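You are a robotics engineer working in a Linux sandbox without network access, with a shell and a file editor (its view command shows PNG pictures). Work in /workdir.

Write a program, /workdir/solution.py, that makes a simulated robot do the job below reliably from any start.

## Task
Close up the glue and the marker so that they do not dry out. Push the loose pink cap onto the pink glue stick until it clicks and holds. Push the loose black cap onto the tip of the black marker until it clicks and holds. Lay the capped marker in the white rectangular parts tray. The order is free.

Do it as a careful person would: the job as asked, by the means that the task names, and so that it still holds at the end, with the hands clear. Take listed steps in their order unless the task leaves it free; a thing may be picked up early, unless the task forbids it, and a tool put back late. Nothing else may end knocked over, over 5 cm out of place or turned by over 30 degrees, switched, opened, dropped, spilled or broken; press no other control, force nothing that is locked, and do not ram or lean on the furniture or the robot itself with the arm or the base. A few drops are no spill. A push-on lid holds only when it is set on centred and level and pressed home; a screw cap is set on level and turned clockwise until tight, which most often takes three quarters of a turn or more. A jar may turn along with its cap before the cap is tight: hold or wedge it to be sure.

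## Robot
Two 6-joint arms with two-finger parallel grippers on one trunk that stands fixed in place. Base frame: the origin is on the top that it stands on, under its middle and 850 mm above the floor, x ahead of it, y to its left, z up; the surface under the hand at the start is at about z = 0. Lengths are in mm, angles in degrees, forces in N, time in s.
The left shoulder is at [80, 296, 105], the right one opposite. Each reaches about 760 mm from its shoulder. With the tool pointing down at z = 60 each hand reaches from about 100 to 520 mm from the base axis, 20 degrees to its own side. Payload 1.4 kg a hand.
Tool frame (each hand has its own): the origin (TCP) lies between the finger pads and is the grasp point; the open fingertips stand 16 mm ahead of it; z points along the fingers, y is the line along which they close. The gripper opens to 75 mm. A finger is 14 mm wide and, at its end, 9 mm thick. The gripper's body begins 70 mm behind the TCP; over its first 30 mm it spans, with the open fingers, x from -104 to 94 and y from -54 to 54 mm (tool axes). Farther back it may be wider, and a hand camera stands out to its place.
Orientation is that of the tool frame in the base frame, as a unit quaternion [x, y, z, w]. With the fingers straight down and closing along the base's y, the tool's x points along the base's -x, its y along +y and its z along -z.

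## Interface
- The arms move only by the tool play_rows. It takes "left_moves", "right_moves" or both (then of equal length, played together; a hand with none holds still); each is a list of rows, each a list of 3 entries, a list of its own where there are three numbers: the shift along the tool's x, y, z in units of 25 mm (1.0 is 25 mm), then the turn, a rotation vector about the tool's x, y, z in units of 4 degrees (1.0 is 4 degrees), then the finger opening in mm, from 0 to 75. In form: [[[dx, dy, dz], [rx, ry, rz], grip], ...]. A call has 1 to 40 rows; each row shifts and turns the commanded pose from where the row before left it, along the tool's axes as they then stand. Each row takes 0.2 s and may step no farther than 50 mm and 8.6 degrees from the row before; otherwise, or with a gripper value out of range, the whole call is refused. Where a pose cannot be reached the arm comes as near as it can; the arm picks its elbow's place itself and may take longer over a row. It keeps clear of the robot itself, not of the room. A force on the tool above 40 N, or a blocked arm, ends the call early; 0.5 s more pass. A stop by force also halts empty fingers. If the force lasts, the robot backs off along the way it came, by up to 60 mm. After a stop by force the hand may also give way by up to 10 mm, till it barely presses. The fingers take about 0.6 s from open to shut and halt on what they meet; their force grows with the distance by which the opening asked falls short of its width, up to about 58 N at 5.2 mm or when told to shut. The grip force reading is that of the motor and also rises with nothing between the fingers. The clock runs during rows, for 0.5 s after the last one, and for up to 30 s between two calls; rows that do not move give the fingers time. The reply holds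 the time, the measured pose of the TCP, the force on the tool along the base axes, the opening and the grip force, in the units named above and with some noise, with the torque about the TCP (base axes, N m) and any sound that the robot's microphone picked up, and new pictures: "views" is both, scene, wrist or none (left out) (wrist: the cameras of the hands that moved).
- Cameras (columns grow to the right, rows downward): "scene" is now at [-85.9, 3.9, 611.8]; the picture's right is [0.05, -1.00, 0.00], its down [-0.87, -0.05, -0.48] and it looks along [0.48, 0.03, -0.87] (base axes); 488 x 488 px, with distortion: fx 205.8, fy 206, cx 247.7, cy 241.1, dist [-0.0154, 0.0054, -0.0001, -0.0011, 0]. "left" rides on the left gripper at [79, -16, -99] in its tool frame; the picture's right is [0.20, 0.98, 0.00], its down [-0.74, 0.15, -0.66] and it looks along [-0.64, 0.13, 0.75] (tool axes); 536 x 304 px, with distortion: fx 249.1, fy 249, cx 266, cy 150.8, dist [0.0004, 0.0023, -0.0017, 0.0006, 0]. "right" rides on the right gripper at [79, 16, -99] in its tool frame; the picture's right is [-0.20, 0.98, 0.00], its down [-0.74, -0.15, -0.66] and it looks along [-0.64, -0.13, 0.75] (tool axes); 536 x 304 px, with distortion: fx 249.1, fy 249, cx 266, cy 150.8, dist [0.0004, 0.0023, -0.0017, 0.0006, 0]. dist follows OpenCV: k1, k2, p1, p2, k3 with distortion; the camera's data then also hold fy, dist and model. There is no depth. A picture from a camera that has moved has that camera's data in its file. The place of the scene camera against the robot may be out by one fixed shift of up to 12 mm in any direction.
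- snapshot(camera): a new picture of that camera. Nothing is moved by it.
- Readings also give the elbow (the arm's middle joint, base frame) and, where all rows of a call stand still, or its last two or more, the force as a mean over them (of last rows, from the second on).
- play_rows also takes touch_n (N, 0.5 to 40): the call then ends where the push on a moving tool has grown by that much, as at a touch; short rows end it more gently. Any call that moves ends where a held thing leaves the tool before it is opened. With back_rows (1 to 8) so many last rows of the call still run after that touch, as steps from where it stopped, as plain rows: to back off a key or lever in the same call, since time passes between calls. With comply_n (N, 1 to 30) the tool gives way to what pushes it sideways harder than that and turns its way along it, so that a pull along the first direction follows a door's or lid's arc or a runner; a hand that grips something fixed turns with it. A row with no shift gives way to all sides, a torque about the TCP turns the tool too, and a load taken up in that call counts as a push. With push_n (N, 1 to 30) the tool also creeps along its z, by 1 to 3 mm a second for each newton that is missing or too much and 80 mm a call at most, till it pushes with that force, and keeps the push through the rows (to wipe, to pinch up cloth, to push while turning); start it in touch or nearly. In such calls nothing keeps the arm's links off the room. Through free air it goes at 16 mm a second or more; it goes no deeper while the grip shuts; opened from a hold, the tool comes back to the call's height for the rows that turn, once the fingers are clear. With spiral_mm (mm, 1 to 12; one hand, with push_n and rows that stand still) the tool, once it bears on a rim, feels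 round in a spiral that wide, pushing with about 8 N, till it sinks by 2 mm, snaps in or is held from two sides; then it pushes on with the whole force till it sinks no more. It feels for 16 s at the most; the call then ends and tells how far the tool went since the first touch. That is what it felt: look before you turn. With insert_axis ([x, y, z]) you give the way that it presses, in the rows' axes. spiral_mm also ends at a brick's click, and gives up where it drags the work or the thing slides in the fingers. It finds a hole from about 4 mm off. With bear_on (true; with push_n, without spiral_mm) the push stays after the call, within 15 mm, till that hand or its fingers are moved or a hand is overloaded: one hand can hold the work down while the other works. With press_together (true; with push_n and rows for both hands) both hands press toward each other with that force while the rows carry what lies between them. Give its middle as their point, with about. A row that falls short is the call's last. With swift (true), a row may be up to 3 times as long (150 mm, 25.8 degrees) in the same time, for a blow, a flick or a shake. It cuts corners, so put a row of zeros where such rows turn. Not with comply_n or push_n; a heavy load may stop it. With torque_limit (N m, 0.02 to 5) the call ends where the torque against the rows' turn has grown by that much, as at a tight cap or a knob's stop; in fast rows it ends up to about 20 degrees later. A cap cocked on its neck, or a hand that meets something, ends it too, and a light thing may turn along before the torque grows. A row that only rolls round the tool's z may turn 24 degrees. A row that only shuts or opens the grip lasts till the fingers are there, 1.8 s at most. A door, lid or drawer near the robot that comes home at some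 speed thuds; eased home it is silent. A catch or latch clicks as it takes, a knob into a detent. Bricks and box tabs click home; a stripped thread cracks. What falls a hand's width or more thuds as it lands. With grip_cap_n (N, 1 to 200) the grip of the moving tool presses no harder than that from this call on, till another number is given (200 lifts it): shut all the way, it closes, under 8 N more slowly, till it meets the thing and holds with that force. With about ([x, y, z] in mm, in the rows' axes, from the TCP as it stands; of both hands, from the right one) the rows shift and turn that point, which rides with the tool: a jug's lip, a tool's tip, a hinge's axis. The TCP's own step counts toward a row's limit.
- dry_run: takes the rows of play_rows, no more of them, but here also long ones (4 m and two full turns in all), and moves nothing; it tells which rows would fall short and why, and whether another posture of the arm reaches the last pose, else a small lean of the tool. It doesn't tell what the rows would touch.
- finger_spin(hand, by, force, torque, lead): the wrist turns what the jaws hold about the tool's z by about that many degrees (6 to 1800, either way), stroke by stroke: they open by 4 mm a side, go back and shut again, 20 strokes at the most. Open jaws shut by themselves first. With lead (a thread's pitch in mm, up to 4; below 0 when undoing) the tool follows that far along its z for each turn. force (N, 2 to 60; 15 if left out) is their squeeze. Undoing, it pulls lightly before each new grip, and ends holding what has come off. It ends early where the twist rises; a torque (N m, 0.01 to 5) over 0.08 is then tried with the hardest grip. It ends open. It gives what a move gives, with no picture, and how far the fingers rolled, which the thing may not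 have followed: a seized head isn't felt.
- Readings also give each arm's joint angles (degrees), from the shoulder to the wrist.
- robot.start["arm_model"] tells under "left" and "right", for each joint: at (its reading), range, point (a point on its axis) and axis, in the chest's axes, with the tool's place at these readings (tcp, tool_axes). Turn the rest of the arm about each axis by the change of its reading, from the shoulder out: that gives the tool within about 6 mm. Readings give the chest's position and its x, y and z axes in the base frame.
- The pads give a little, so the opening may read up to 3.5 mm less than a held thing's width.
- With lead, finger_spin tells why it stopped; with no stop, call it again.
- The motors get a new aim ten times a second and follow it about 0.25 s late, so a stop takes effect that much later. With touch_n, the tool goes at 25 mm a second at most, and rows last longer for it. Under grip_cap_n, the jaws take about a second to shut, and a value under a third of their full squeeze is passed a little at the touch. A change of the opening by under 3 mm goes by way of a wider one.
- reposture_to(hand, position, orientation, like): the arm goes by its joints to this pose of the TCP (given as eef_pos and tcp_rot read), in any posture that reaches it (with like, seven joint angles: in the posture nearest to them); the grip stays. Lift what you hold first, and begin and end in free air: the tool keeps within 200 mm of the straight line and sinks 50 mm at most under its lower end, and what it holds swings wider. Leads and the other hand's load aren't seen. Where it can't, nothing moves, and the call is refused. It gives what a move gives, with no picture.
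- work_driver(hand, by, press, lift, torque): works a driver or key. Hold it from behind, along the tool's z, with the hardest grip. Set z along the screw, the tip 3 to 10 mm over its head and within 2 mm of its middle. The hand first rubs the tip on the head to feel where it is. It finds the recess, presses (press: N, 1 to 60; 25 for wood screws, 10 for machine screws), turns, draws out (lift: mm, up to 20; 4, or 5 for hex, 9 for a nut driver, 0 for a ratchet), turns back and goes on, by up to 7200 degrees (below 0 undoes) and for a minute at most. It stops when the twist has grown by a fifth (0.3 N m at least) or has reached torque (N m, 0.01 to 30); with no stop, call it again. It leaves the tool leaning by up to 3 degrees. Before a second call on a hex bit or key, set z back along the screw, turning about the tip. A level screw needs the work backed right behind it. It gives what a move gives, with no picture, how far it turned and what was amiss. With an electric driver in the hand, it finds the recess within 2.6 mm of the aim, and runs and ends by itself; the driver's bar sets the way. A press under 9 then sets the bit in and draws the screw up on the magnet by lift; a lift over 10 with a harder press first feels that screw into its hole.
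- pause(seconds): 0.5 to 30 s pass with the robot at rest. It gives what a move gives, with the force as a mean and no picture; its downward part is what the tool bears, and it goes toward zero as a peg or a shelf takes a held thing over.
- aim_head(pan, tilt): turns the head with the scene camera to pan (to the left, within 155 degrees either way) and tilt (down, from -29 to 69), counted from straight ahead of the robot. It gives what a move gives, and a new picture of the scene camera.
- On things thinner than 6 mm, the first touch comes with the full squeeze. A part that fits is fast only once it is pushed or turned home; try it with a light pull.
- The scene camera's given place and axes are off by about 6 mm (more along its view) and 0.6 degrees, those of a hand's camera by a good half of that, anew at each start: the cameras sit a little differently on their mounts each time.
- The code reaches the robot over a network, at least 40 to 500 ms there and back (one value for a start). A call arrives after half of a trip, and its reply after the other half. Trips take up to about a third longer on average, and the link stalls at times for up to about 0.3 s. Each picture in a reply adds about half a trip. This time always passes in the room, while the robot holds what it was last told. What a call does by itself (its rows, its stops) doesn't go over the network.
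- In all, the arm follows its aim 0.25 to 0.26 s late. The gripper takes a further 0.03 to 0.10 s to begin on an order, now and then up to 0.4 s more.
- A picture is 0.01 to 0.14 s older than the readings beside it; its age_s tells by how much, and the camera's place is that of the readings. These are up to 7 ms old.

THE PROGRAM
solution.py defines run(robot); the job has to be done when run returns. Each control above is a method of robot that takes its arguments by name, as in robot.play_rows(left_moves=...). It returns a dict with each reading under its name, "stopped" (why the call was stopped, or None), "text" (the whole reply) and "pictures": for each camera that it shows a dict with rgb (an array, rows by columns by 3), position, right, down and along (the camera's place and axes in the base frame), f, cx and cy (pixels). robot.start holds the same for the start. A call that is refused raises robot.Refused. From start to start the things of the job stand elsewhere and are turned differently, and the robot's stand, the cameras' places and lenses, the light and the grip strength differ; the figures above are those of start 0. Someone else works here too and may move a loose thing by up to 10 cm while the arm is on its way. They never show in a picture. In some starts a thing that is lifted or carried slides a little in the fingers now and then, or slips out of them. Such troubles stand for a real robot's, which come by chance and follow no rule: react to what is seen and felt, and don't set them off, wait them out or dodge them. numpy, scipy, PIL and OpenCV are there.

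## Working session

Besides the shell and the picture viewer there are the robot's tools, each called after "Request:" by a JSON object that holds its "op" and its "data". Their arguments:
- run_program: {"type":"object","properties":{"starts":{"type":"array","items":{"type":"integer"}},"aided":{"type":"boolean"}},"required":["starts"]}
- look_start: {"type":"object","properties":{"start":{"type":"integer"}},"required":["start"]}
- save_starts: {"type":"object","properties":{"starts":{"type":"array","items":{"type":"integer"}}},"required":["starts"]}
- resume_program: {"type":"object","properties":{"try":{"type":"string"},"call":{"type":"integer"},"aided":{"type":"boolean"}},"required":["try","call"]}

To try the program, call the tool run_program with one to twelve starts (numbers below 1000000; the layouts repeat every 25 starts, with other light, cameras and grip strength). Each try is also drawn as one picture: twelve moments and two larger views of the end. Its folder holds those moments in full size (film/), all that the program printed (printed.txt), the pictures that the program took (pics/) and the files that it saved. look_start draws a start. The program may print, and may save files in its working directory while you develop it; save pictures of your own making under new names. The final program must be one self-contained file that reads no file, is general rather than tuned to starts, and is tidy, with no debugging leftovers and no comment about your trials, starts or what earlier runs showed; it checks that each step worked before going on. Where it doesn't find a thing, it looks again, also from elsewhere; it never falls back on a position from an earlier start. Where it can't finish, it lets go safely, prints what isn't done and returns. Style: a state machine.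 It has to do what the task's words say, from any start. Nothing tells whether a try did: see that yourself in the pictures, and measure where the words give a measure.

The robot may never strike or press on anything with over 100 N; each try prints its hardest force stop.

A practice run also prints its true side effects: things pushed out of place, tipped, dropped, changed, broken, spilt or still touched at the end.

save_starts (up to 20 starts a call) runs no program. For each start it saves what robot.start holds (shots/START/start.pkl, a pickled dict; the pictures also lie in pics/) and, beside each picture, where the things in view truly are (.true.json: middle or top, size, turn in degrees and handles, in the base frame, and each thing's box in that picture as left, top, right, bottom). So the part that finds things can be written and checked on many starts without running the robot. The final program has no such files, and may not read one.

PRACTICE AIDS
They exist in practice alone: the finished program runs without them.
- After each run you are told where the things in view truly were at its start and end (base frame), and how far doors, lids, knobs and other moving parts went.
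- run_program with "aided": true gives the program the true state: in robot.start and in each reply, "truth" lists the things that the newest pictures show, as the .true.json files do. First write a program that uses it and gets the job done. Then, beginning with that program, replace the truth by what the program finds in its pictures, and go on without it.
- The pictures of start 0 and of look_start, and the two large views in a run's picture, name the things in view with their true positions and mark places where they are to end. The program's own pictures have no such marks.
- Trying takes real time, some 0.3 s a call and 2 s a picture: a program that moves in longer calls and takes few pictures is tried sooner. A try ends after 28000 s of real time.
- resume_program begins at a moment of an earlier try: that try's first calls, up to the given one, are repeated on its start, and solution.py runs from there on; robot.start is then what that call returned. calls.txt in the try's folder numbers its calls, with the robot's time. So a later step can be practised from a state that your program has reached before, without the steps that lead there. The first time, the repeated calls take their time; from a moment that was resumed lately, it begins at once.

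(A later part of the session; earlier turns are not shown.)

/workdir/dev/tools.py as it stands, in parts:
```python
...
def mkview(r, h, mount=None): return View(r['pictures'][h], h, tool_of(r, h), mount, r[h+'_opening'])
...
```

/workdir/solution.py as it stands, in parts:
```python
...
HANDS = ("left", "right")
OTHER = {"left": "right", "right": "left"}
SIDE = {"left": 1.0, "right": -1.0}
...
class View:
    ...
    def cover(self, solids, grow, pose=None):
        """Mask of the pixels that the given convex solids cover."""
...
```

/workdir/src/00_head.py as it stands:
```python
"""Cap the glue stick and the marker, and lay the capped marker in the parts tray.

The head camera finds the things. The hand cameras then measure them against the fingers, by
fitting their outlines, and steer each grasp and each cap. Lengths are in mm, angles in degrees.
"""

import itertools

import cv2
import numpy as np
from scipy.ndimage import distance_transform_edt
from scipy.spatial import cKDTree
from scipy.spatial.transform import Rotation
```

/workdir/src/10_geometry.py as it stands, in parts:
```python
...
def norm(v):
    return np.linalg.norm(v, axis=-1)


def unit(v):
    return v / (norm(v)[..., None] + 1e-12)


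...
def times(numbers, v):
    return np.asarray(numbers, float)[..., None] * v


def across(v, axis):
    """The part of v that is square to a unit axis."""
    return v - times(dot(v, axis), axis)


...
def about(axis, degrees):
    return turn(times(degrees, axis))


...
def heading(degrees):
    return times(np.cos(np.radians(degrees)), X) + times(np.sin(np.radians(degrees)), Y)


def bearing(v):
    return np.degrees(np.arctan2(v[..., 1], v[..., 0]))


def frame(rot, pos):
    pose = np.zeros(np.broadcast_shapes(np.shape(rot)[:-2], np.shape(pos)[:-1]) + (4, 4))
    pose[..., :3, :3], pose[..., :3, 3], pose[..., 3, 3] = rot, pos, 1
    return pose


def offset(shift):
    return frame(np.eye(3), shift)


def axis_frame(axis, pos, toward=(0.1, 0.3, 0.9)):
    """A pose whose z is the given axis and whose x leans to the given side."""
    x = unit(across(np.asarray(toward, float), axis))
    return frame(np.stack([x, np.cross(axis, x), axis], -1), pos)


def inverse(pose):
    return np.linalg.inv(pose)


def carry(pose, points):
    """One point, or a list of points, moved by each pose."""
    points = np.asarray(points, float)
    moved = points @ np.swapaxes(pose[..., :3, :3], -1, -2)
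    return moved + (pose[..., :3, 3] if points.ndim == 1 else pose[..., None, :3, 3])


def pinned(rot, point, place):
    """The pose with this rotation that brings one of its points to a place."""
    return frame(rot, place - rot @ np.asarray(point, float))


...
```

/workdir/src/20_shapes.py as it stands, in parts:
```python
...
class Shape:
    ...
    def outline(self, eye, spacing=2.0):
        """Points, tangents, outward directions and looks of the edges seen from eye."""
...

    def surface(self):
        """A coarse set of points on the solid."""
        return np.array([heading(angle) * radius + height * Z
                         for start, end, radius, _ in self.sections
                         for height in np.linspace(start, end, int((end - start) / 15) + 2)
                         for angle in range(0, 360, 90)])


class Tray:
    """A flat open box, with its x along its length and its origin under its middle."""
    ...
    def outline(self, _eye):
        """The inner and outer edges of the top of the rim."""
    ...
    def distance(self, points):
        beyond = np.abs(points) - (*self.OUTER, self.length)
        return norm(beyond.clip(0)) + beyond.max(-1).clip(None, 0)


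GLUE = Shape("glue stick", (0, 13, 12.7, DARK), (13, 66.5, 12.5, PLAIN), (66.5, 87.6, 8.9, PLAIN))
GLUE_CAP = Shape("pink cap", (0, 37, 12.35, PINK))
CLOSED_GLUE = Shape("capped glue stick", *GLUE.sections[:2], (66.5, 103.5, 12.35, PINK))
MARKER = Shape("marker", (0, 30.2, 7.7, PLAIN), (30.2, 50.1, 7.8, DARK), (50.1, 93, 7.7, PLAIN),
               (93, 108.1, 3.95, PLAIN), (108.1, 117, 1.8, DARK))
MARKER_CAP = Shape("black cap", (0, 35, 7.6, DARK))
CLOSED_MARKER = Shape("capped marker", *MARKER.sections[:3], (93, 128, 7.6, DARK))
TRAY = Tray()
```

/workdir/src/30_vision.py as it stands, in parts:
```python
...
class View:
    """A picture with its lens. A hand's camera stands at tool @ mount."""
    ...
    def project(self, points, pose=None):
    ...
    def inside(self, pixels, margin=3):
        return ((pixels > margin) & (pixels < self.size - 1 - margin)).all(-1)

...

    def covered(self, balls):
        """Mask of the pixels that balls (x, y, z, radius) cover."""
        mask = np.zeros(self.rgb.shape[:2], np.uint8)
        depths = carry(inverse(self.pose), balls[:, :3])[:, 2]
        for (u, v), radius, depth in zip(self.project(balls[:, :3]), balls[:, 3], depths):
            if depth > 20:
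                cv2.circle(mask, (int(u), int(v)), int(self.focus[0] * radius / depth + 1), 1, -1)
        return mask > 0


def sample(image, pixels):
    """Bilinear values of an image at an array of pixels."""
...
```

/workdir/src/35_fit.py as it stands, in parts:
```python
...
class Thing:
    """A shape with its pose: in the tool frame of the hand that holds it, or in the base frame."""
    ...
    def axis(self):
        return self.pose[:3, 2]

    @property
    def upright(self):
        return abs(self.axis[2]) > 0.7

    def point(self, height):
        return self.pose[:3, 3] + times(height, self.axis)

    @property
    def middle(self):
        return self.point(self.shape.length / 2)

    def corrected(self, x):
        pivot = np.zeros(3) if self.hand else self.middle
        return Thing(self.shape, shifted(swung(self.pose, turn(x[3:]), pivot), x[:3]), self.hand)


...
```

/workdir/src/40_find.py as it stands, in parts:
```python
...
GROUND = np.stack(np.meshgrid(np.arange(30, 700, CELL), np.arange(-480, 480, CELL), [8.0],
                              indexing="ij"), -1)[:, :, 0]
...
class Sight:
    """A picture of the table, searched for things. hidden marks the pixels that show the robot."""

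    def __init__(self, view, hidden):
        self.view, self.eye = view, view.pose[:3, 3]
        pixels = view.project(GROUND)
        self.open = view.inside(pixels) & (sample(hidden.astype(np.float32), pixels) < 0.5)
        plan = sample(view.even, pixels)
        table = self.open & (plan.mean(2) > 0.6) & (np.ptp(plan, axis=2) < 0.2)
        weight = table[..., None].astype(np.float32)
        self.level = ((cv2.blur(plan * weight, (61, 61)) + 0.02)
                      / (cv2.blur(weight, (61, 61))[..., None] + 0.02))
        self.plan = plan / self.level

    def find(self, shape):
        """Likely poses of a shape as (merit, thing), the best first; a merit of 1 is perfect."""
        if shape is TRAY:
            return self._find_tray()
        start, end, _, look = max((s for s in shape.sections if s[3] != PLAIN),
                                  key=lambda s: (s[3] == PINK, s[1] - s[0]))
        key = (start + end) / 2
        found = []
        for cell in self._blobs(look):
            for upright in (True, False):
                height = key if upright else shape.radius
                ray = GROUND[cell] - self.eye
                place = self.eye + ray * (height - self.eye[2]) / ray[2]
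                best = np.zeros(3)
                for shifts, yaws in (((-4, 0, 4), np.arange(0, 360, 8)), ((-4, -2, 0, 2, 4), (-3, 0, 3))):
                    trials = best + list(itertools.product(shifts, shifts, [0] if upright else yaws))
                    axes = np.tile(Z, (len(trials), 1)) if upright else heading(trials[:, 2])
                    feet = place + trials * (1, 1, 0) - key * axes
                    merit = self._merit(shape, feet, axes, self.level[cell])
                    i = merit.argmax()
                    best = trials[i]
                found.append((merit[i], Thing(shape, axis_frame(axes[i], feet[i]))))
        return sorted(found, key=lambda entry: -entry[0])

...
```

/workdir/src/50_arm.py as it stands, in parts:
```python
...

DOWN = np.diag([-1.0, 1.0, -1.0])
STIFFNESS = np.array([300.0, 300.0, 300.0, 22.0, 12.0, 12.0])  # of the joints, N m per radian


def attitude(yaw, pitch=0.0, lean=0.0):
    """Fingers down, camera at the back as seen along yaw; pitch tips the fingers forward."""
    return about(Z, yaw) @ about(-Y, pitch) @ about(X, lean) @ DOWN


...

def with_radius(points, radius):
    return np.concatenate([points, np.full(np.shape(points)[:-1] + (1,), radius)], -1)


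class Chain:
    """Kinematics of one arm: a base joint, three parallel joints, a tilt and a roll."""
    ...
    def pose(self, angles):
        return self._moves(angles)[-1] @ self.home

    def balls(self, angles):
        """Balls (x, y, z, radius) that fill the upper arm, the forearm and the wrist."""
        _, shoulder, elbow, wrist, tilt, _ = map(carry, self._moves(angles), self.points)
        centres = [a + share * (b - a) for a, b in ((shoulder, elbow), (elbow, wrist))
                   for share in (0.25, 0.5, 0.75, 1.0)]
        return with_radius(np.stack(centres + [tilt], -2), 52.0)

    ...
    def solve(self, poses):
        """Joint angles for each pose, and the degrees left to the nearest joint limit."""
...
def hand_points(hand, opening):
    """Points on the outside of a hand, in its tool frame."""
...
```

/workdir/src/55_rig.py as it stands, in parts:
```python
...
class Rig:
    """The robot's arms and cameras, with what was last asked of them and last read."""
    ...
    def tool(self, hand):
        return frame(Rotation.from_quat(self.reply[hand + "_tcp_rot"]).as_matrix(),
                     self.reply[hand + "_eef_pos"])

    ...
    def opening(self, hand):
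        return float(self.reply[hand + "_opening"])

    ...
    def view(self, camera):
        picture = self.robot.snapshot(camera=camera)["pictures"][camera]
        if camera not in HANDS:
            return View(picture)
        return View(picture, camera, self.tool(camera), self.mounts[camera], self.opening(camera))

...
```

```bash
cd /workdir && cat > src/60_space.py <<'EOF'
# ---------------------------------------------------------------- free space
# A margin of 1 is ample room; at 0 there is none.

AMPLE_ANGLE, AMPLE_GAP = 14.0, 25.0  # to a joint's limit, to an obstacle
VOXELS = np.stack(np.meshgrid(np.arange(100, 621, 8.0), np.arange(-520, 521, 8.0),
                              np.arange(4, 160, 10.0), indexing="ij"), -1)
POLE = np.array([(-5 - 0.21 * z, 0, z) + 26 * heading(angle)
                 for z in range(0, 520, 12) for angle in range(0, 360, 30)])
SPHERE = np.array([np.sqrt(1 - z * z) * heading(137.5 * i) + z * Z
                   for i, z in enumerate(np.linspace(-0.98, 0.98, 60))])


class Clutter:
    """Where other things may stand: as high as their outlines in the head's pictures allow.

    Red parts lie flat and the green pallet is low; what is blue or dark may be tall.
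    """

    def __init__(self):
        self.marked = np.zeros(VOXELS.shape[:3], bool)

    def update(self, sight, things):
        red, green, blue = np.moveaxis(sight.view.even, -1, 0)
        dark = sight.view.even.max(2) < 0.3
        tall = np.select([red > 1.6 * green + 0.1, green > 1.4 * blue + 0.1,
                          dark | (blue > 1.4 * red + 0.1)], [8.0, 58.0, 160.0]).astype(np.float32)
        tall = cv2.morphologyEx(tall, cv2.MORPH_CLOSE, np.ones((7, 7)))
        pixels = sight.view.project(VOXELS)
        seen = sight.shows(pixels)
        self.marked[seen] = (sample(tall, pixels) > VOXELS[..., 2])[seen]
        floor = VOXELS[:, :, 0]
        self.marked[sight.at_base(floor)] = False
        for thing in things:
            self.marked[thing.distance(floor) < 28] = False

    def points(self):
        return VOXELS[np.logical_and.accumulate(self.marked, axis=2)]


def nearest(tree, points, limit=50):
    """For each set of points, the least distance to those of a tree, up to a limit."""
    return tree.query(points, distance_upper_bound=limit)[0].min(-1).clip(None, limit)


def narrowed(margin, judge):
    """The margins, lowered by a costlier judge of those that still leave room."""
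    live = np.flatnonzero(margin > 0)
    if len(live):
        margin[live] = np.minimum(margin[live], judge(live))
    return margin


class Space:
    """The room that one arm has. points ride on its tool; those marked low may near the table."""

    def __init__(self, chain, points, low, obstacles):
        self.chain, self.points, self.low, self.tree = chain, points, low, cKDTree(obstacles)

    def clearance(self, angles):
        """The least gap between the arm and anything else, for each set of joint angles."""
        points = carry(self.chain.pose(angles), self.points)
        to_base = np.maximum(norm((points - self.chain.base)[..., :2]) - 55, points[..., 2] - 160)
        return np.min([nearest(self.tree, points), points[:, ~self.low, 2].min(1), to_base.min(1),
                       nearest(self.tree, self.chain.spine(angles)[:, 3:], 100) - LINK], axis=0)

    def reach(self, *stages):
        """The margin to the joints' limits over some stages, each a stack of poses."""
        return np.min([self.chain.solve(poses)[1] for poses in stages], axis=0) / AMPLE_ANGLE

    def narrow(self, margin, *stages):
        """The margins, lowered by the reach and the clearance at these stages."""
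        margin = np.minimum(margin, self.reach(*stages))
        for poses in stages:
            narrowed(margin, lambda i: self.clearance(self.chain.solve(poses[i])[0]) / AMPLE_GAP)
        return margin


class Pair:
    """The room that the two arms leave each other, and each other's cameras."""

    def __init__(self, rig, openings):
        self.chains, self.eyes = rig.chains, {hand: rig.mounts[hand][:3, 3] for hand in HANDS}
        self.trees = {hand: cKDTree(hand_points(hand, openings[hand])) for hand in HANDS}

    def _gap(self, hand, poses, points, limit=50):
        return nearest(self.trees[hand], carry(inverse(poses[hand]), points), limit)

    def clearance(self, poses):
        spines = {hand: chain.spine(chain.solve(poses[hand])[0])
                  for hand, chain in self.chains.items()}
        gaps = [self._gap("right", poses, carry(poses["left"], self.trees["left"].data)),
                norm(spines["left"][:, None] - spines["right"][:, :, None]).min((1, 2)) - 2 * LINK]
        gaps += [self._gap(hand, poses, spines[OTHER[hand]], 100) - LINK for hand in HANDS]
        return np.min(gaps, axis=0)

    def sight(self, poses, target, axis):
        """The margin by which both cameras see a point on an axis, from above and two sides."""
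        rays = {hand: carry(poses[hand], self.eyes[hand]) - target for hand in HANDS}
        sides = [unit(across(ray, axis)) for ray in rays.values()]
        margins = [norm(np.cross(*sides)) / 0.4 - 1]
        for hand, ray in rays.items():
            way = target[..., None, :] + np.linspace(0.1, 1, 16)[:, None] * ray[:, None]
            margins += [unit(ray)[:, 2] / 0.35, self._gap(OTHER[hand], poses, way) / 6 - 1]
        return np.min(margins, axis=0)


EOF
cat > src/65_plan.py <<'EOF'
# ---------------------------------------------------------------- planning

RANDOM = np.random.default_rng(0)
ENOUGH = 0.3  # the least margin of a plan that is carried out
SLACK = 22.0  # how much wider than a thing the fingers open

# Poses on the way to a grasp, in the frame of the tool at the grasp.
NEAR, BACK, LOOK = offset((0, 0, -35)), offset((0, 0, -70)), offset((35, 0, -110))

# Where along its axis a thing is gripped, and the slant (least, best, most) that its working end
# then has: the angle from the fingers' direction toward the hand's camera.
Grip = collections.namedtuple("Grip", "station sense slants")
GRIPS = {GLUE_CAP: Grip(25, -1, (18, 27, 68)), MARKER_CAP: Grip(25, -1, (18, 30, 68)),
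         MARKER: Grip(76, 1, (84, 100, 120)), CLOSED_MARKER: Grip(64, 1, (-180, 105, 180)),
         GLUE: Grip(42, 1, (84, 95, 115)), CLOSED_GLUE: Grip(91, -1, (18, 27, 68))}

# A cap, its body and the two as one. The cap's mouth sits at seat along the body.
Closure = collections.namedtuple("Closure", "cap body closed seat")
GLUE_CLOSURE = Closure(GLUE_CAP, GLUE, CLOSED_GLUE, 66.5)
MARKER_CLOSURE = Closure(MARKER_CAP, MARKER, CLOSED_MARKER, 93.0)
STAND_OFF = 32.0  # between a cap's mouth and its body's tip, before they have been measured

Plan = collections.namedtuple("Plan", "margin pose")


def search(rate, *spans, count=900, rounds=5):
    """The best-rated point within the spans and its rating, by sampling ever closer round it."""
    low, high = np.transpose(spans)
    points = RANDOM.uniform(low, high, (count, len(spans)))
    for step in range(rounds):
        merit = rate(*points.T)
        best = points[np.argsort(-merit)[:8]]
        scatter = RANDOM.normal(size=(min(count // 3, 400), len(spans))) * (high - low) / 10
        points = np.vstack([best, best[RANDOM.integers(8, size=len(scatter))]
                            + scatter * 0.6 ** step]).clip(low, high)
    return merit.max(), best[:1].T


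def lying(shape, middle, yaw, incline=0.0):
    axis = about(Z, yaw) @ about(-Y, incline) @ X
    return Thing(shape, axis_frame(axis, middle - shape.length / 2 * axis, Z))


class Planner:
    """Chooses poses and ways that leave the arms ample room among the things as last seen."""

    def __init__(self, rig, things):
        self.rig, self.things, self.clutter = rig, things, Clutter()

    def load(self, hand):
        return next((thing for thing in self.things.values() if thing.hand == hand), None)

    def _load_points(self, hand):
        load = self.load(hand)
        return load.surface() if load else np.zeros((0, 3))

    def arm(self, hand, pose):
        """The spine of an arm, and points on its hand and load, with its tool at pose."""
        chain = self.rig.chains[hand]
        points = np.vstack([hand_points(hand, self.rig.opening(hand)), self._load_points(hand)])
        return chain.spine(chain.solve(pose)[0][0]), carry(pose, points)

    def _obstacles(self, skip=None):
        return np.vstack([POLE, self.clutter.points()]
                         + [thing.surface() for shape, thing in self.things.items()
                            if not thing.hand and shape is not skip])

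    def _work_space(self, hand, opening, extra, skip=None):
        """For work near the table, with the other arm out of the way."""
        points = np.vstack([hand_points(hand, opening), extra])
        low = (points[:, 2] > -12) | (np.arange(len(points)) >= len(points) - len(extra))
        return Space(self.rig.chains[hand], points, low, self._obstacles(skip))

    def route(self, hand, goal):
        """The poses of a way to goal, bent round what is in between; None if there is none."""
        chain, other = self.rig.chains[hand], OTHER[hand]
        spine, points = self.arm(other, self.rig.tool(other))
        obstacles = [self._obstacles(), points, (spine[:, None] + LINK * SPHERE).reshape(-1, 3)]
        own = self.arm(hand, np.eye(4))[1]
        space = Space(chain, own, np.zeros(len(own), bool), np.vstack(obstacles))
        ends = chain.solve([self.rig.command[hand], goal])[0]
        share = np.linspace(0, 1, 20)[:, None]
        first, last = space.clearance(ends)
        wanted = np.minimum(first + 200 * share, last + 200 * (1 - share)).clip(None, 38)[:, 0]

        def way(*bends, share=share):
            bend = np.sin(np.pi * share).clip(0) ** 0.8 * np.transpose(bends)[:, None]
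            return (ends[0] + share * (ends[1] - ends[0]) + bend).clip(*(chain.range + (1, -1)).T)

        def gaps(*bends):
            return space.clearance(way(*bends).reshape(-1, 6)).reshape(-1, len(share))

        def rate(*bends):
            lack = (wanted - gaps(*bends)).clip(0)
            return -lack.max(1) - lack.mean(1) - norm(np.transpose(bends)) / 8

        bends = np.zeros((6, 1))
        if rate(*bends) < -6:
            bends = max((rate(*bends)[0], bends), search(rate, *[(-35, 35)] * 6, count=90),
                        key=lambda found: found[0])[1]
        if gaps(*bends).min() < min(6, first - 2):
            return None
        count = int((np.abs(ends[1] - ends[0]) + 2 * np.abs(bends[:, 0])).max() / 3.5) + 2
        poses = chain.pose(way(*bends, share=np.linspace(0, 1, count)[:, None])[0])
        return [*poses[1:-1], goal]

    def _grasping(self, shape, hand, slants):
        """A function that gives the grasps of a thing at some yaws and pitches, with margins."""
        station, sense, (least, best, most) = GRIPS[shape]
        least, most = slants or (least, most)
        sight_line = np.outer(np.linspace(0.3, 1, 6), self.rig.mounts[hand][:3, 3])
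        space = self._work_space(hand, 2 * shape.radius + SLACK, sight_line, skip=shape)

        def grasps(thing, yaw, pitch):
            if not thing.upright:
                yaw = bearing(thing.axis) + 180 * (yaw > 0)
            depth = 8 if thing.upright else 19 - shape.radius
            poses = pinned(attitude(yaw, pitch), depth * Z, thing.point(station))
            end = sense * thing.axis
            slant = np.degrees(np.arctan2(dot(end, poses[:, :3, 0]), dot(end, poses[:, :3, 2])))
            margin = np.where((least <= slant) & (slant <= most), 1.0, -9.0)
            margin = space.narrow(margin, poses, poses @ NEAR, poses @ LOOK)
            return margin - np.minimum(np.abs(slant - best), 30) / 150, poses
        return grasps

    def grasp(self, thing, hand, slants=None):
        grasps = self._grasping(thing.shape, hand, slants)
        margin, best = search(lambda *p: grasps(thing, *p)[0], (-180, 180), (-32, 46))
        return Plan(margin, grasps(thing, *best)[1][0])

    def setting(self, hand, upright, taker=None):
        """A tool pose that sets the hand's load on the table, where the taker can grasp it."""
        load = self.load(hand)
        space = self._work_space(hand, 2 * load.shape.radius + SLACK, load.surface())
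        grasps = taker and self._grasping(load.shape, taker, None)

        def settings(x, y, yaw, *grasp):
            place = times(x, X) + times(y, Y)
            thing = (Thing(load.shape, frame(about(Z, yaw), place)) if upright
                     else lying(load.shape, place + load.shape.radius * Z, yaw))
            poses = thing.pose @ inverse(load.pose)
            margin = grasps(thing, *grasp)[0] if taker else np.ones(len(x))
            margin = space.narrow(margin, poses, poses @ NEAR, poses @ LOOK)
            return margin - norm(place - (290, 0, 0)) / 1500, poses

        margin, best = search(lambda *p: settings(*p)[0], (170, 420), (-220, 260), (-180, 180),
                              (-180, 180), (-32, 46), count=6000)
        return Plan(margin, settings(*best)[1][0])

    def laying(self, hand):
        """A tool pose that holds the hand's load just over the floor of the tray."""
        load, tray = self.load(hand), self.things[TRAY]
        radius, half = load.shape.radius, load.shape.length / 2
        space = self._work_space(hand, 2 * radius + SLACK / 2, np.zeros((0, 3)))

        def layings(x, y, yaw, incline, roll, drop):
            height = Tray.FLOOR + radius + drop + half * np.abs(np.sin(np.radians(incline)))
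            thing = lying(load.shape, np.column_stack([x, y, height]), yaw, incline)
            poses = tray.pose @ thing.pose @ frame(about(Z, roll), 0 * Z) @ inverse(load.pose)
            spare = Tray.spare(thing)
            tips = carry(poses, space.points[space.low])[..., 2].min(1) - Tray.FLOOR
            margin = np.minimum(spare / 10, tips + 0.5).clip(None, 1)
            margin = space.narrow(margin, poses, poses @ NEAR, poses @ LOOK)
            return margin - (height - Tray.FLOOR - radius) / 40, poses

        margin, best = search(lambda *p: layings(*p)[0], (-5, 5), (-15, 15), (-180, 180),
                              (-8, 8), (-40, 40), (1, 12), count=5000, rounds=7)
        return Plan(margin, layings(*best)[1][0])

    def meeting(self, closure):
        """Tool poses at which the cap stands off the tip of its body, seen by both cameras.

        A body that is held comes to meet the cap. One that stands is watched by the free hand.
        """
        cap, body = self.things[closure.cap], self.things[closure.body]
        hand, other, tip = cap.hand, OTHER[cap.hand], body.shape.length
        openings = {hand: 2 * cap.shape.radius + SLACK, other: self.rig.opening(other)}
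        pair = Pair(self.rig, {side: self.rig.opening(side) for side in HANDS})
        spaces = {hand: self._work_space(hand, openings[hand], cap.surface(), skip=body.shape),
                  other: self._work_space(other, openings[other], self._load_points(other))}
        eye = self.rig.mounts[other][:3, 3]

        def held(x, y, z, yaw, incline, roll):
            poses = (lying(body.shape, np.column_stack([x, y, z]), yaw, incline).pose
                     @ frame(about(Z, roll), 0 * Z))
            return poses, poses @ inverse(body.pose), z / 1000

        def standing(yaw, pitch, lean, reach, dip):
            rot = attitude(yaw, pitch, lean)
            aim = eye - times(reach, about(Y, dip) @ unit(eye))
            return body.pose, frame(rot, body.point(tip) - dot(rot, aim[:, None])), reach / 500

        def meetings(roll, *where):
            place, other_poses, cost = (held if body.hand else standing)(*where)
            far, seated = ({other: other_poses,
                            hand: place @ frame(about(Z, roll), height * Z) @ inverse(cap.pose)}
                           for height in (tip + STAND_OFF, closure.seat))
            target = np.broadcast_to(carry(place, tip * Z), (len(roll), 3))
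            axis = np.broadcast_to(place[..., :3, 2], target.shape)
            margin = np.minimum(spaces[other].reach(other_poses), 1)
            margin = np.minimum(margin, spaces[hand].reach(far[hand], seated[hand]))

            def some(poses, i):
                return {side: poses[side][i] for side in HANDS}

            narrowed(margin, lambda i: pair.sight(some(seated, i), target[i], axis[i]))
            narrowed(margin, lambda i: pair.clearance(some(far, i)) / AMPLE_GAP)
            narrowed(margin, lambda i: pair.clearance(some(seated, i)) / (AMPLE_GAP / 2))
            margin = spaces[other].narrow(margin, other_poses)
            margin = spaces[hand].narrow(margin, far[hand], seated[hand], seated[hand] @ BACK)
            return margin - cost, far, cost

        spans = ([(220, 420), (-130, 130), (70, 200), (-180, 180), (-40, 50), (-100, 100)]
                 if body.hand else [(-130, 130), (10, 48), (-25, 25), (160, 300), (-12, 12)])
        _, best = search(lambda *p: meetings(*p)[0], (-180, 180), *spans, count=20000, rounds=9)
        merit, far, cost = meetings(*best)
        return Plan((merit + cost)[0], {side: far[side][0] for side in HANDS})


EOF
python - <<'EOF'
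import re
def sub(f,a,b):
    s=open(f).read(); assert a in s,(f,a); open(f,'w').write(s.replace(a,b))
sub('src/00_head.py','import itertools\n','import collections\nimport enum\nimport itertools\n')
sub('src/00_head.py','from scipy.ndimage import distance_transform_edt\n','')
sub('src/50_arm.py','''    def balls(self, angles):
        """Balls (x, y, z, radius) that fill the upper arm, the forearm and the wrist."""''','''    def spine(self, angles):
        """Points along the middle of the upper arm, the forearm and the wrist."""''')
sub('src/50_arm.py','return with_radius(np.stack(centres + [tilt], -2), 52.0)','return np.stack(centres + [tilt], -2)')
sub('src/50_arm.py','''def with_radius(points, radius):
    return np.concatenate([points, np.full(np.shape(points)[:-1] + (1,), radius)], -1)


''','')
sub('src/50_arm.py','DOWN = np.diag([-1.0, 1.0, -1.0])\n','DOWN = np.diag([-1.0, 1.0, -1.0])\nLINK = 52.0  # radius of the arm round its spine\n')
sub('src/30_vision.py','''    def covered(self, balls):
        """Mask of the pixels that balls (x, y, z, radius) cover."""
        mask = np.zeros(self.rgb.shape[:2], np.uint8)
        depths = carry(inverse(self.pose), balls[:, :3])[:, 2]
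        for (u, v), radius, depth in zip(self.project(balls[:, :3]), balls[:, 3], depths):
''','''    def covered(self, points, radius):
        """Mask of the pixels that balls round the points cover."""
        mask = np.zeros(self.rgb.shape[:2], np.uint8)
        for (u, v), depth in zip(self.project(points), carry(inverse(self.pose), points)[:, 2]):
''')
sub('src/35_fit.py','''        return self.pose[:3, 2]

    @property
    def upright(self):
        return abs(self.axis[2]) > 0.7

    def point(self, height):
        return self.pose[:3, 3] + times(height, self.axis)
''','''        return self.pose[..., :3, 2]

    @property
    def upright(self):
        return np.all(np.abs(self.axis[..., 2]) > 0.7)

    def point(self, height):
        return self.pose[..., :3, 3] + height * self.axis
''')
sub('src/35_fit.py','''    def corrected(self, x):''','''    def surface(self):
        return carry(self.pose, self.shape.surface())

    def distance(self, points):
        return self.shape.distance(carry(inverse(self.pose), points))

    def corrected(self, x):''')
sub('src/20_shapes.py','''int((end - start) / 15) + 2)
                         for angle in range(0, 360, 90)])''','''int((end - start) / 12) + 2)
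                         for angle in range(0, 360, 60)])''')
sub('src/20_shapes.py','''        return norm(beyond.clip(0)) + beyond.max(-1).clip(None, 0)
''','''        return norm(beyond.clip(0)) + beyond.max(-1).clip(None, 0)

    def surface(self):
        return self.outline(None)[0]

    @classmethod
    def spare(cls, thing):
        """The least gap between the walls and a thing that lies in the tray's frame."""
        along = np.abs(thing.axis[..., :2])
        extent = thing.shape.length / 2 * along + thing.shape.radius * along[..., ::-1]
        return (cls.INNER - np.abs(thing.middle[..., :2]) - extent).min(-1)
''')
sub('src/40_find.py','''    """A picture of the table, searched for things. hidden marks the pixels that show the robot."""

    def __init__(self, view, hidden):
        self.view, self.eye = view, view.pose[:3, 3]
        pixels = view.project(GROUND)
        self.open = view.inside(pixels) & (sample(hidden.astype(np.float32), pixels) < 0.5)
''','''    """A picture of the table, searched for things. hidden marks the pixels that show the arms."""

    def __init__(self, view, hidden, bases):
        self.view, self.eye = view, view.pose[:3, 3]
        self.hidden, self.bases = hidden.astype(np.float32), bases
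        pixels = view.project(GROUND)
        self.open = self.shows(pixels) & ~self.at_base(GROUND)
''')
sub('src/40_find.py','''    def find(self, shape):''','''    def shows(self, pixels):
        return self.view.inside(pixels) & (sample(self.hidden, pixels) < 0.5)

    def at_base(self, points):
        """Which points lie at the plate that an arm stands on."""
        return np.any([(np.abs(points - base)[..., :2] < (115, 175)).all(-1)
                       for base in self.bases], axis=0)

    def find(self, shape):''')
EOF
cat > dev/sim.py <<'EOF'
from tools import *
class FakeRobot:
    def __init__(s,start): s.start=start
NAMES={GLUE:'glue stick',GLUE_CAP:'glue cap',MARKER:'marker',MARKER_CAP:'marker cap',TRAY:'puzzle tray'}
def setpose(rig,h,T,op=None):
    rig.reply=dict(rig.reply); rig.reply[h+'_eef_pos']=T[:3,3]; rig.reply[h+'_tcp_rot']=Rotation.from_matrix(T[:3,:3]).as_quat(); rig.command[h]=T
    if op is not None: rig.reply[h+'_opening']=op
def world(k):
    s=pickle.load(open(f'/workdir/shots/{k}/start.pkl','rb')); rig=Rig(FakeRobot(s))
    for h in HANDS: rig.mounts[h]=mkview(s,h).mount
    T={x['name']:x for x in json.load(open(f'/workdir/shots/{k}/pics/000_scene.true.json'))['things']}
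    m=np.array(T['marker']['centre']); things={MARKER:lying(MARKER,m,90.)}
    things[MARKER_CAP]=Thing(MARKER_CAP,offset((m+(30,62,0))*(1,1,0))); things[GLUE_CAP]=Thing(GLUE_CAP,offset((m+(-20,-269,0))*(1,1,0)))
    things[GLUE]=Thing(GLUE,offset(np.array(T['glue stick']['centre'])*(1,1,0)))
    things[TRAY]=Thing(TRAY,frame(about(Z,T['puzzle tray']['yaw']),np.array(T['puzzle tray']['centre'])*(1,1,0)))
    P=Planner(rig,things); v=View(s['pictures']['scene'])
    arms=[P.arm(h,rig.tool(h)) for h in HANDS]
    hid=np.any([v.covered(a,LINK)|v.covered(b,14) for a,b in arms],axis=0)
    S=Sight(v,hid,[c.base for c in rig.chains.values()]); P.clutter.update(S,things.values())
    return rig,things,P,S,T
EOF
cat > dev/t11.py <<'EOF'
from sim import *
ims=[]
for k in (0,7,33,59):
    rig,things,P,S,T=world(k)
    H=np.logical_and.accumulate(P.clutter.marked,axis=2).sum(2)*10
    im=cv2.applyColorMap((H*1.5).astype(np.uint8),cv2.COLORMAP_JET); im[H==0]=255
    im=cv2.resize(im[::-1,::-1],None,fx=4,fy=4,interpolation=0)
    for n,x in T.items():
        c=x['centre']; cv2.circle(im,(int((520-c[1])/2)+2,int((620-c[0])/2)+2),3,(0,0,0),-1)
    a=S.view.rgb[110:330,20:470,::-1].copy(); a[S.hidden[110:330,20:470]>0]*=(1,.6,1); a=cv2.resize(a.astype(np.uint8),(540,264))
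    ims.append(np.hstack([a,im]))
cv2.imwrite('/tmp/a.png',np.vstack(ims))
for p in ((200,330,180),(220,330,190),(230,350,200),(210,300,200)):
  for pitch in (20,30,40):
    c=rig.chains['left']; print(p,pitch,c.solve(frame(attitude(bearing(np.array(p)-c.base),pitch),p)))
EOF
cd dev && python t11.py
```

```text
Traceback (most recent call last):
  File "/workdir/dev/t11.py", line 9, in <module>
    c=x['centre']; cv2.circle(im,(int((520-c[1])/2)+2,int((620-c[0])/2)+2),3,(0,0,0),-1)
      ~^^^^^^^^^^
KeyError: 'centre'
```

View /tmp/a.png

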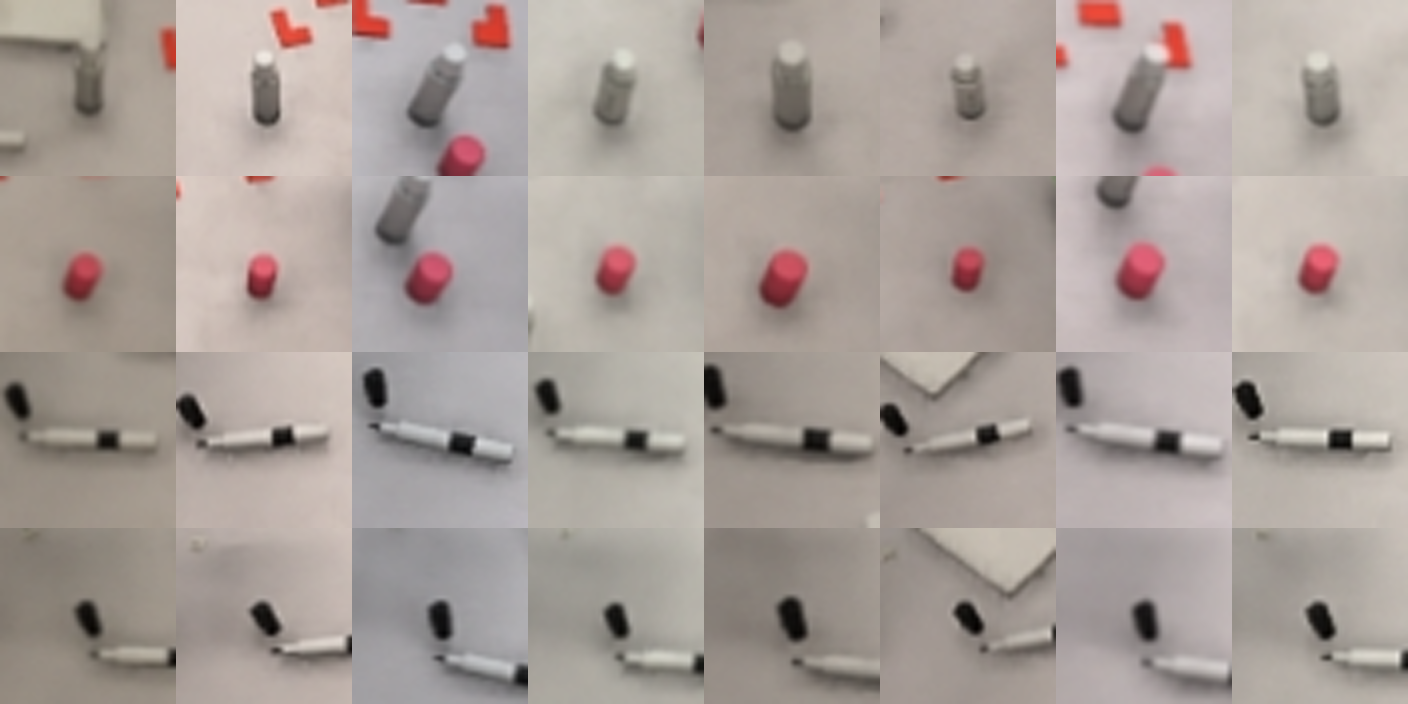

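```bash
cd /workdir/dev && sed -i "s/c=x\['centre'\];/c=x.get('centre',x.get('top',[0,0]));/" t11.py && python t11.py
```

```text
(200, 330, 180) 20 (array([[-12.22, -34.57, 115.36,  79.2 ,  90.  ,   0.  ]]), array([8.8]))
(200, 330, 180) 30 (array([[-12.22, -43.95, 120.59,  73.36,  90.  ,   0.  ]]), array([14.64]))
(200, 330, 180) 40 (array([[-12.22, -53.74, 126.16,  67.58,  90.  ,   0.  ]]), array([20.42]))
(220, 330, 190) 20 (array([[-10.73, -29.74, 110.99,  78.75,  90.  ,   0.  ]]), array([9.25]))
(220, 330, 190) 30 (array([[-10.73, -39.01, 116.93,  72.07,  90.  ,   0.  ]]), array([15.93]))
(220, 330, 190) 40 (array([[-10.73, -48.63, 123.25,  65.39,  90.  ,   0.  ]]), array([22.61]))
(230, 350, 200) 20 (array([[-16.49, -25.99, 106.77,  79.23,  90.  ,   0.  ]]), array([8.77]))
(230, 350, 200) 30 (array([[-16.49, -35.16, 113.26,  71.9 ,  90.  ,   0.  ]]), array([16.1]))
(230, 350, 200) 40 (array([[-16.49, -44.65, 120.13,  64.52,  90.  ,   0.  ]]), array([23.48]))
(210, 300, 200) 20 (array([[ -0.12, -31.4 , 109.19,  82.21,  90.  ,   0.  ]]), array([5.79]))
(210, 300, 200) 30 (array([[ -0.12, -40.5 , 114.73,  75.77,  90.  ,   0.  ]]), array([12.23]))
(210, 300, 200) 40 (array([[ -0.12, -49.97, 120.69,  69.28,  90.  ,   0.  ]]), array([18.72]))
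```

View /tmp/a.png

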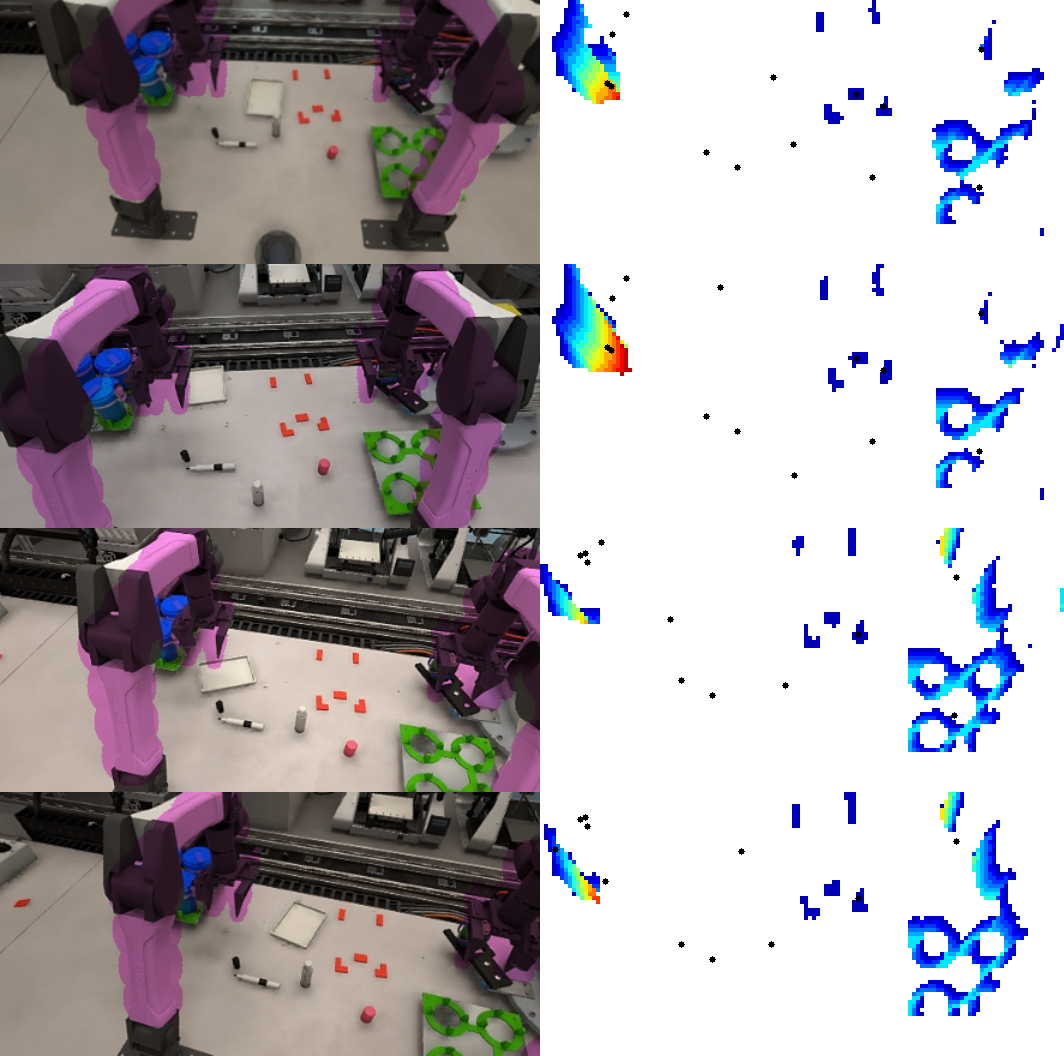

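```bash
cd /workdir/dev && sed -i 's/np.ones((7, 7)))/np.ones((21, 21)))/' ../src/60_space.py && sed -i 's/^LINK = 52.0/LINK = 55.0/' ../src/50_arm.py && sed -i 's/v.covered(a,LINK)/v.covered(a,LINK+15)/' sim.py && cat > t12.py <<'EOF'
from sim import *
def desc(rig,h,T):
    z=T[:3,2]; y=T[:3,1]
    return f"({T[0,3]:.0f},{T[1,3]:.0f},{T[2,3]:.0f}) j{rig.chains[h].solve(T)[0][0].round().astype(int)}"
def hold(things,sh,h,T):
    t=Thing(sh,inverse(T)@things[sh].pose); things[sh]=Thing(sh,axis_frame(t.axis,t.point(0),-Z),h)
V=len(sys.argv)>3
for k in range(int(sys.argv[1]),int(sys.argv[2])):
    rig,things,P,S,T=world(k); t0=time.time()
    park={h:frame(attitude(10*SIDE[h],35),(220,330*SIDE[h],190)) for h in HANDS}
    for h in HANDS: setpose(rig,h,park[h])
    o=f'{k:2d}'
    def go(h,G):
        global o
        t1=time.time(); r=P.route(h,G); o+=' ' + ('X' if r is None else ('~' if time.time()-t1>.25 else '-')); setpose(rig,h,G)
    def take(sh,h):
        global o
        p=P.grasp(things[sh],h); o+=f' | {p.margin:.2f}'
        if V: o+=desc(rig,h,p.pose)
        go(h,p.pose@LOOK); hold(things,sh,h,p.pose); setpose(rig,h,p.pose@LOOK,2*sh.radius); go(h,park[h])
    take(MARKER,'left'); take(MARKER_CAP,'right')
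    p=P.meeting(MARKER_CLOSURE); o+=f' | J {p.margin:.2f}'
    if V: o+=''.join(desc(rig,h,p.pose[h]) for h in HANDS)
    go('left',p.pose['left']); go('right',p.pose['right'])
    things[CLOSED_MARKER]=Thing(CLOSED_MARKER,things.pop(MARKER).pose,'left'); del things[MARKER_CAP]
    setpose(rig,'right',p.pose['right'],37); go('right',park['right'])
    p=P.laying('left'); o+=f' | L {p.margin:.2f}'
    if V: o+=desc(rig,'left',p.pose)
    go('left',p.pose@LOOK); t=things[CLOSED_MARKER]; things[CLOSED_MARKER]=Thing(t.shape,p.pose@t.pose); setpose(rig,'left',p.pose@LOOK,75); go('left',park['left'])
    take(GLUE_CAP,'right')
    p=P.meeting(GLUE_CLOSURE); o+=f' | G {p.margin:.2f}'
    if V: o+=''.join(desc(rig,h,p.pose[h]) for h in HANDS)
    go('right',p.pose['right']); go('left',p.pose['left'])
    print(o,round(time.time()-t0),flush=True)
EOF
export OMP_NUM_THREADS=1; python t12.py 0 2 v
```

```text
 0 | 1.00(290,148,19) j[ 36   6 122  46  82 -54] - - | 1.00(318,187,32) j[62 48 59 42 90 -1] - ~ | J 0.09(380,125,90) j[  6   3 130  20  50  96](347,55,159) j[ 55   2 111  19 114  80] - - - | L 0.88(458,64,27) j[27 44 65 58 80 -2] ~ - | 1.00(266,-140,32) j[ 43 -11 137  33 107  37] ~ ~ | G 0.84(303,178,138) j[ 21 -23 125  51  67 -73](332,17,152) j[ 53  22  72  67 110  45] - ~ 33Traceback (most recent call last):
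  File "/workdir/dev/t12.py", line 9, in <module>
    rig,things,P,S,T=world(k); t0=time.time()
                     ~~~~~^^^
  File "/workdir/dev/sim.py", line 15, in world
    things[TRAY]=Thing(TRAY,frame(about(Z,T['puzzle tray']['yaw']),np.array(T['puzzle tray']['centre'])*(1,1,0)))
                                          ~^^^^^^^^^^^^^^^
KeyError: 'puzzle tray'
```

```bash
cd /workdir/dev && python - <<'EOF'
s=open('sim.py').read()
s=s.replace("    things[TRAY]=Thing(TRAY,frame(about(Z,T['puzzle tray']['yaw']),np.array(T['puzzle tray']['centre'])*(1,1,0)))\n","")
s=s.replace("; P.clutter.update","; things[TRAY]=S.find(TRAY)[0][1]; P.clutter.update")
s=s.replace("    things[GLUE]=Thing(GLUE,offset(np.array(T['glue stick']['centre'])*(1,1,0)))","    things[GLUE]=Thing(GLUE,offset(np.array(T['glue stick']['centre'])*(1,1,0)))")
open('sim.py','w').write(s)
EOF
cat > t13.py <<'EOF'
from sim import *
rig,things,P,S,T=world(0)
def held(sh,slant,depth,h):
    st,se,_=GRIPS[sh]; ax=se*(np.sin(np.radians(slant))*X+np.cos(np.radians(slant))*Z)
    return Thing(sh,axis_frame(ax,depth*Z-st*ax,-Z),h)
pair=Pair(rig,{'left':15,'right':15})
for cm,cc in ((100,30),(90,30),(110,30),(100,42),(100,60)):
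    body=held(MARKER,cm,11.3,'left'); cap=held(MARKER_CAP,cc,8,'right')
    rolls=np.arange(-180,180,15.); place=np.tile(np.eye(4),(len(rolls),1,1))
    print(cm,cc); 
    if cm==100 and cc==30: print(rolls.astype(int))
    for hgt in (149,93):
        poses={'left':place@inverse(body.pose),'right':place@frame(about(Z,rolls),hgt*Z)@inverse(cap.pose)}
        print(' gap',pair._gap('right',poses,carry(poses['left'],pair.trees['left'].data)).round().astype(int))
    tg=117*Z
    for h in HANDS:
        ray=carry(poses[h],pair.eyes[h])-tg
        print(' see',h[0],pair._gap(OTHER[h],poses,tg+np.linspace(.1,1,16)[:,None]*ray[:,None]).round().astype(int))
EOF
python t13.py
```

```text
100 30
[-180 -165 -150 -135 -120 -105  -90  -75  -60  -45  -30  -15    0   15   30   45   60   75   90  105  120  135  150  165]
 gap [50 50 50 50 50 50 50 47 45 44 32 19 22 23 34 43 45 50 50 50 50 50 50 50]
 gap [24 23 23 22 22 22 22 17 11 11 16  7  3  6 15 12 15 22 22 22 22 22 23 23]
 see l [6 4 4 5 3 1 5 6 1 3 3 7 5 3 3 3 6 3 1 4 4 3 5 7]
 see r [41 41 41 40 40 40 39 38 38 38 24  3  5 10 30 37 38 38 38 39 40 40 40 41]
90 30
 gap [50 50 50 50 50 50 50 50 50 50 47 34 34 34 47 50 50 50 50 50 50 50 50 50]
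 gap [24 24 24 24 24 24 25 24 24 24 17  7  5  7 21 24 24 24 25 24 24 24 24 24]
 see l [6 4 3 2 4 4 7 4 3 1 4 7 5 3 1 3 5 6 4 4 1 4 4 7]
 see r [40 40 40 40 39 39 40 39 40 39 31  8  5 11 35 39 39 40 39 40 39 39 40 40]
110 30
 gap [43 39 38 36 36 38 31 25 22 20 19 15 16 19 22 20 23 30 38 38 36 35 37 40]
 gap [22 22 21 18 14  9  5  4  3  4  6  3  3  9 10  4  4  4  8 12 18 19 21 22]
 see l [5 2 3 3 2 3 2 4 3 3 3 7 3 3 3 5 1 3 2 3 2 2 4 8]
 see r [41 41 41 40 39 38 38 36 35 34 22 16  7 20 31 34 34 35 36 38 38 39 40 41]
100 42
 gap [50 50 50 50 50 50 48 36 35 34 25  8  8 11 24 34 40 50 50 50 50 50 50 50]
 gap [23 23 22 22 22 22 22 16 10  7  7  5  2  3  6  6 15 22 22 22 22 22 22 23]
 see l [6 3 3 2 4 1 3 5 4 3 3 6 4 2 2 6 5 2 3 4 2 2 5 7]
 see r [39 39 38 38 38 37 37 36 35 35 30 18  4 21 32 34 35 35 36 37 37 38 38 38]
100 60
 gap [50 50 50 50 50 50 45 25 14 16 15  9  4  9 14 20 35 50 50 50 50 50 50 50]
 gap [23 23 23 22 22 23 22 15  9 10  7  6  3  6  7  4 14 22 22 23 22 22 23 23]
 see l [6 5 5 2 3 4 1 4 2 4 5 7 7 4 2 2 3 1 4 3 3 5 5 7]
 see r [35 35 34 34 34 33 32 31 30 26  6  9  4  4  8  7 27 30 31 32 33 34 34 34]
```

```bash
cd /workdir/dev && python - <<'EOF'
def sub(f,a,b):
    s=open(f).read(); assert a in s,(f,a); open(f,'w').write(s.replace(a,b))
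sub('../src/65_plan.py','carry(place, tip * Z)','carry(place, closure.seat * Z)')
sub('../src/65_plan.py','MARKER: Grip(76, 1, (84, 100, 120))','MARKER: Grip(76, 1, (82, 98, 114))')
sub('../src/60_space.py','np.linspace(0.1, 1, 16)[:, None]','np.linspace(0.15, 1, 16)[:, None]')
sub('../src/60_space.py','poses, way) / 6 - 1]','poses, way) / 8 - 0.5]')
EOF
export OMP_NUM_THREADS=1; (python t12.py 0 12 > /tmp/o1 2>&1 &  python t12.py 12 25 > /tmp/o2 2>&1; wait); cat /tmp/o1 /tmp/o2
```

```text
 0 | 1.00 - - | 1.00 - ~ | J 0.82 ~ ~ ~ | L 0.87 ~ - | 1.00 ~ ~ | G 1.00 - ~ 39
 1 | 1.00 - - | 0.97 - - | J 0.82 - ~ ~ | L 0.91 - - | 1.00 - - | G 1.00 - ~ 33
 2 | 0.94 - - | 1.00 - ~ | J 0.63 ~ ~ ~ | L 0.97 ~ - | 1.00 ~ ~ | G 1.00 - ~ 46
 3 | 1.00 - - | 1.00 - - | J 0.81 - ~ ~ | L 0.90 ~ - | 1.00 ~ ~ | G 1.00 - ~ 39
 4 | 1.00 - - | 1.00 - - | J 0.81 - - ~ | L 0.89 ~ - | 1.00 ~ ~ | G 1.00 - ~ 43
 5 | 1.00 - - | 0.82 - - | J 0.81 - ~ ~ | L 0.93 - - | 1.00 ~ ~ | G 1.00 - ~ 38
 6 | 1.00 - - | 1.00 - - | J 0.81 - ~ ~ | L 0.86 - - | 1.00 ~ ~ | G 1.00 - ~ 33
 7 | 1.00 - - | 1.00 - - | J 0.82 - ~ ~ | L 0.90 - - | 1.00 ~ ~ | G 1.00 - ~ 32
 8 | 1.00 - - | 0.97 - - | J 0.80 - ~ ~ | L 0.97 - - | 1.00 ~ ~ | G 1.00 - ~ 38
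 9 | 1.00 - - | 0.97 - ~ | J 0.83 - ~ ~ | L 0.90 ~ - | 1.00 - - | G 1.00 - ~ 40
10 | 1.00 - - | 1.00 - - | J 0.81 - ~ ~ | L 0.88 - - | 0.96 - - | G 0.97 - ~ 24
11 | 1.00 - - | 1.00 - - | J 0.81 - ~ ~ | L 0.88 - - | 1.00 ~ ~ | G 1.00 - ~ 23
12 | 1.00 - - | 1.00 - - | J 0.82 - ~ ~ | L 0.89 ~ - | 0.98 ~ ~ | G 1.00 - ~ 35
13 | 1.00 - - | 1.00 - - | J 0.82 - ~ ~ | L 0.87 - - | 1.00 - - | G 1.00 - ~ 25
14 | 1.00 - - | 1.00 - - | J 0.82 - ~ ~ | L 0.84 - - | 1.00 ~ ~ | G 1.00 - ~ 25
15 | 1.00 - - | 1.00 - - | J 0.82 - ~ ~ | L 0.94 - - | 1.00 ~ ~ | G 1.00 - ~ 32
16 | 1.00 - - | 0.97 - - | J 0.83 - ~ ~ | L 0.92 - - | 1.00 - - | G 1.00 - ~ 44
17 | 0.85 - - | 1.00 ~ ~ | J 0.54 ~ ~ ~ | L 0.97 ~ - | 1.00 ~ ~ | G 1.00 - ~ 55
18 | 1.00 - - | 1.00 - - | J 0.82 - - ~ | L 0.91 ~ - | 1.00 ~ ~ | G 1.00 - ~ 46
19 | 1.00 - - | 1.00 - - | J 0.82 - ~ ~ | L 0.95 - - | 0.98 - - | G 1.00 - - 31
20 | 1.00 - - | 1.00 - - | J 0.82 - ~ ~ | L 0.86 - - | 0.59 - - | G 1.00 ~ ~ 26
21 | 1.00 - - | 1.00 - - | J 0.81 - ~ ~ | L 0.87 - - | 1.00 - - | G 1.00 - ~ 25
22 | 1.00 - - | 1.00 - - | J 0.82 - ~ ~ | L 0.86 ~ - | 0.99 ~ ~ | G 1.00 - ~ 40
23 | 1.00 - - | 1.00 - - | J 0.81 - ~ ~ | L 0.88 - - | 1.00 ~ ~ | G 1.00 - - 31
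24 | 1.00 - - | 1.00 - - | J 0.82 - ~ ~ | L 0.84 ~ - | 1.00 - - | G 1.00 - ~ 20
```

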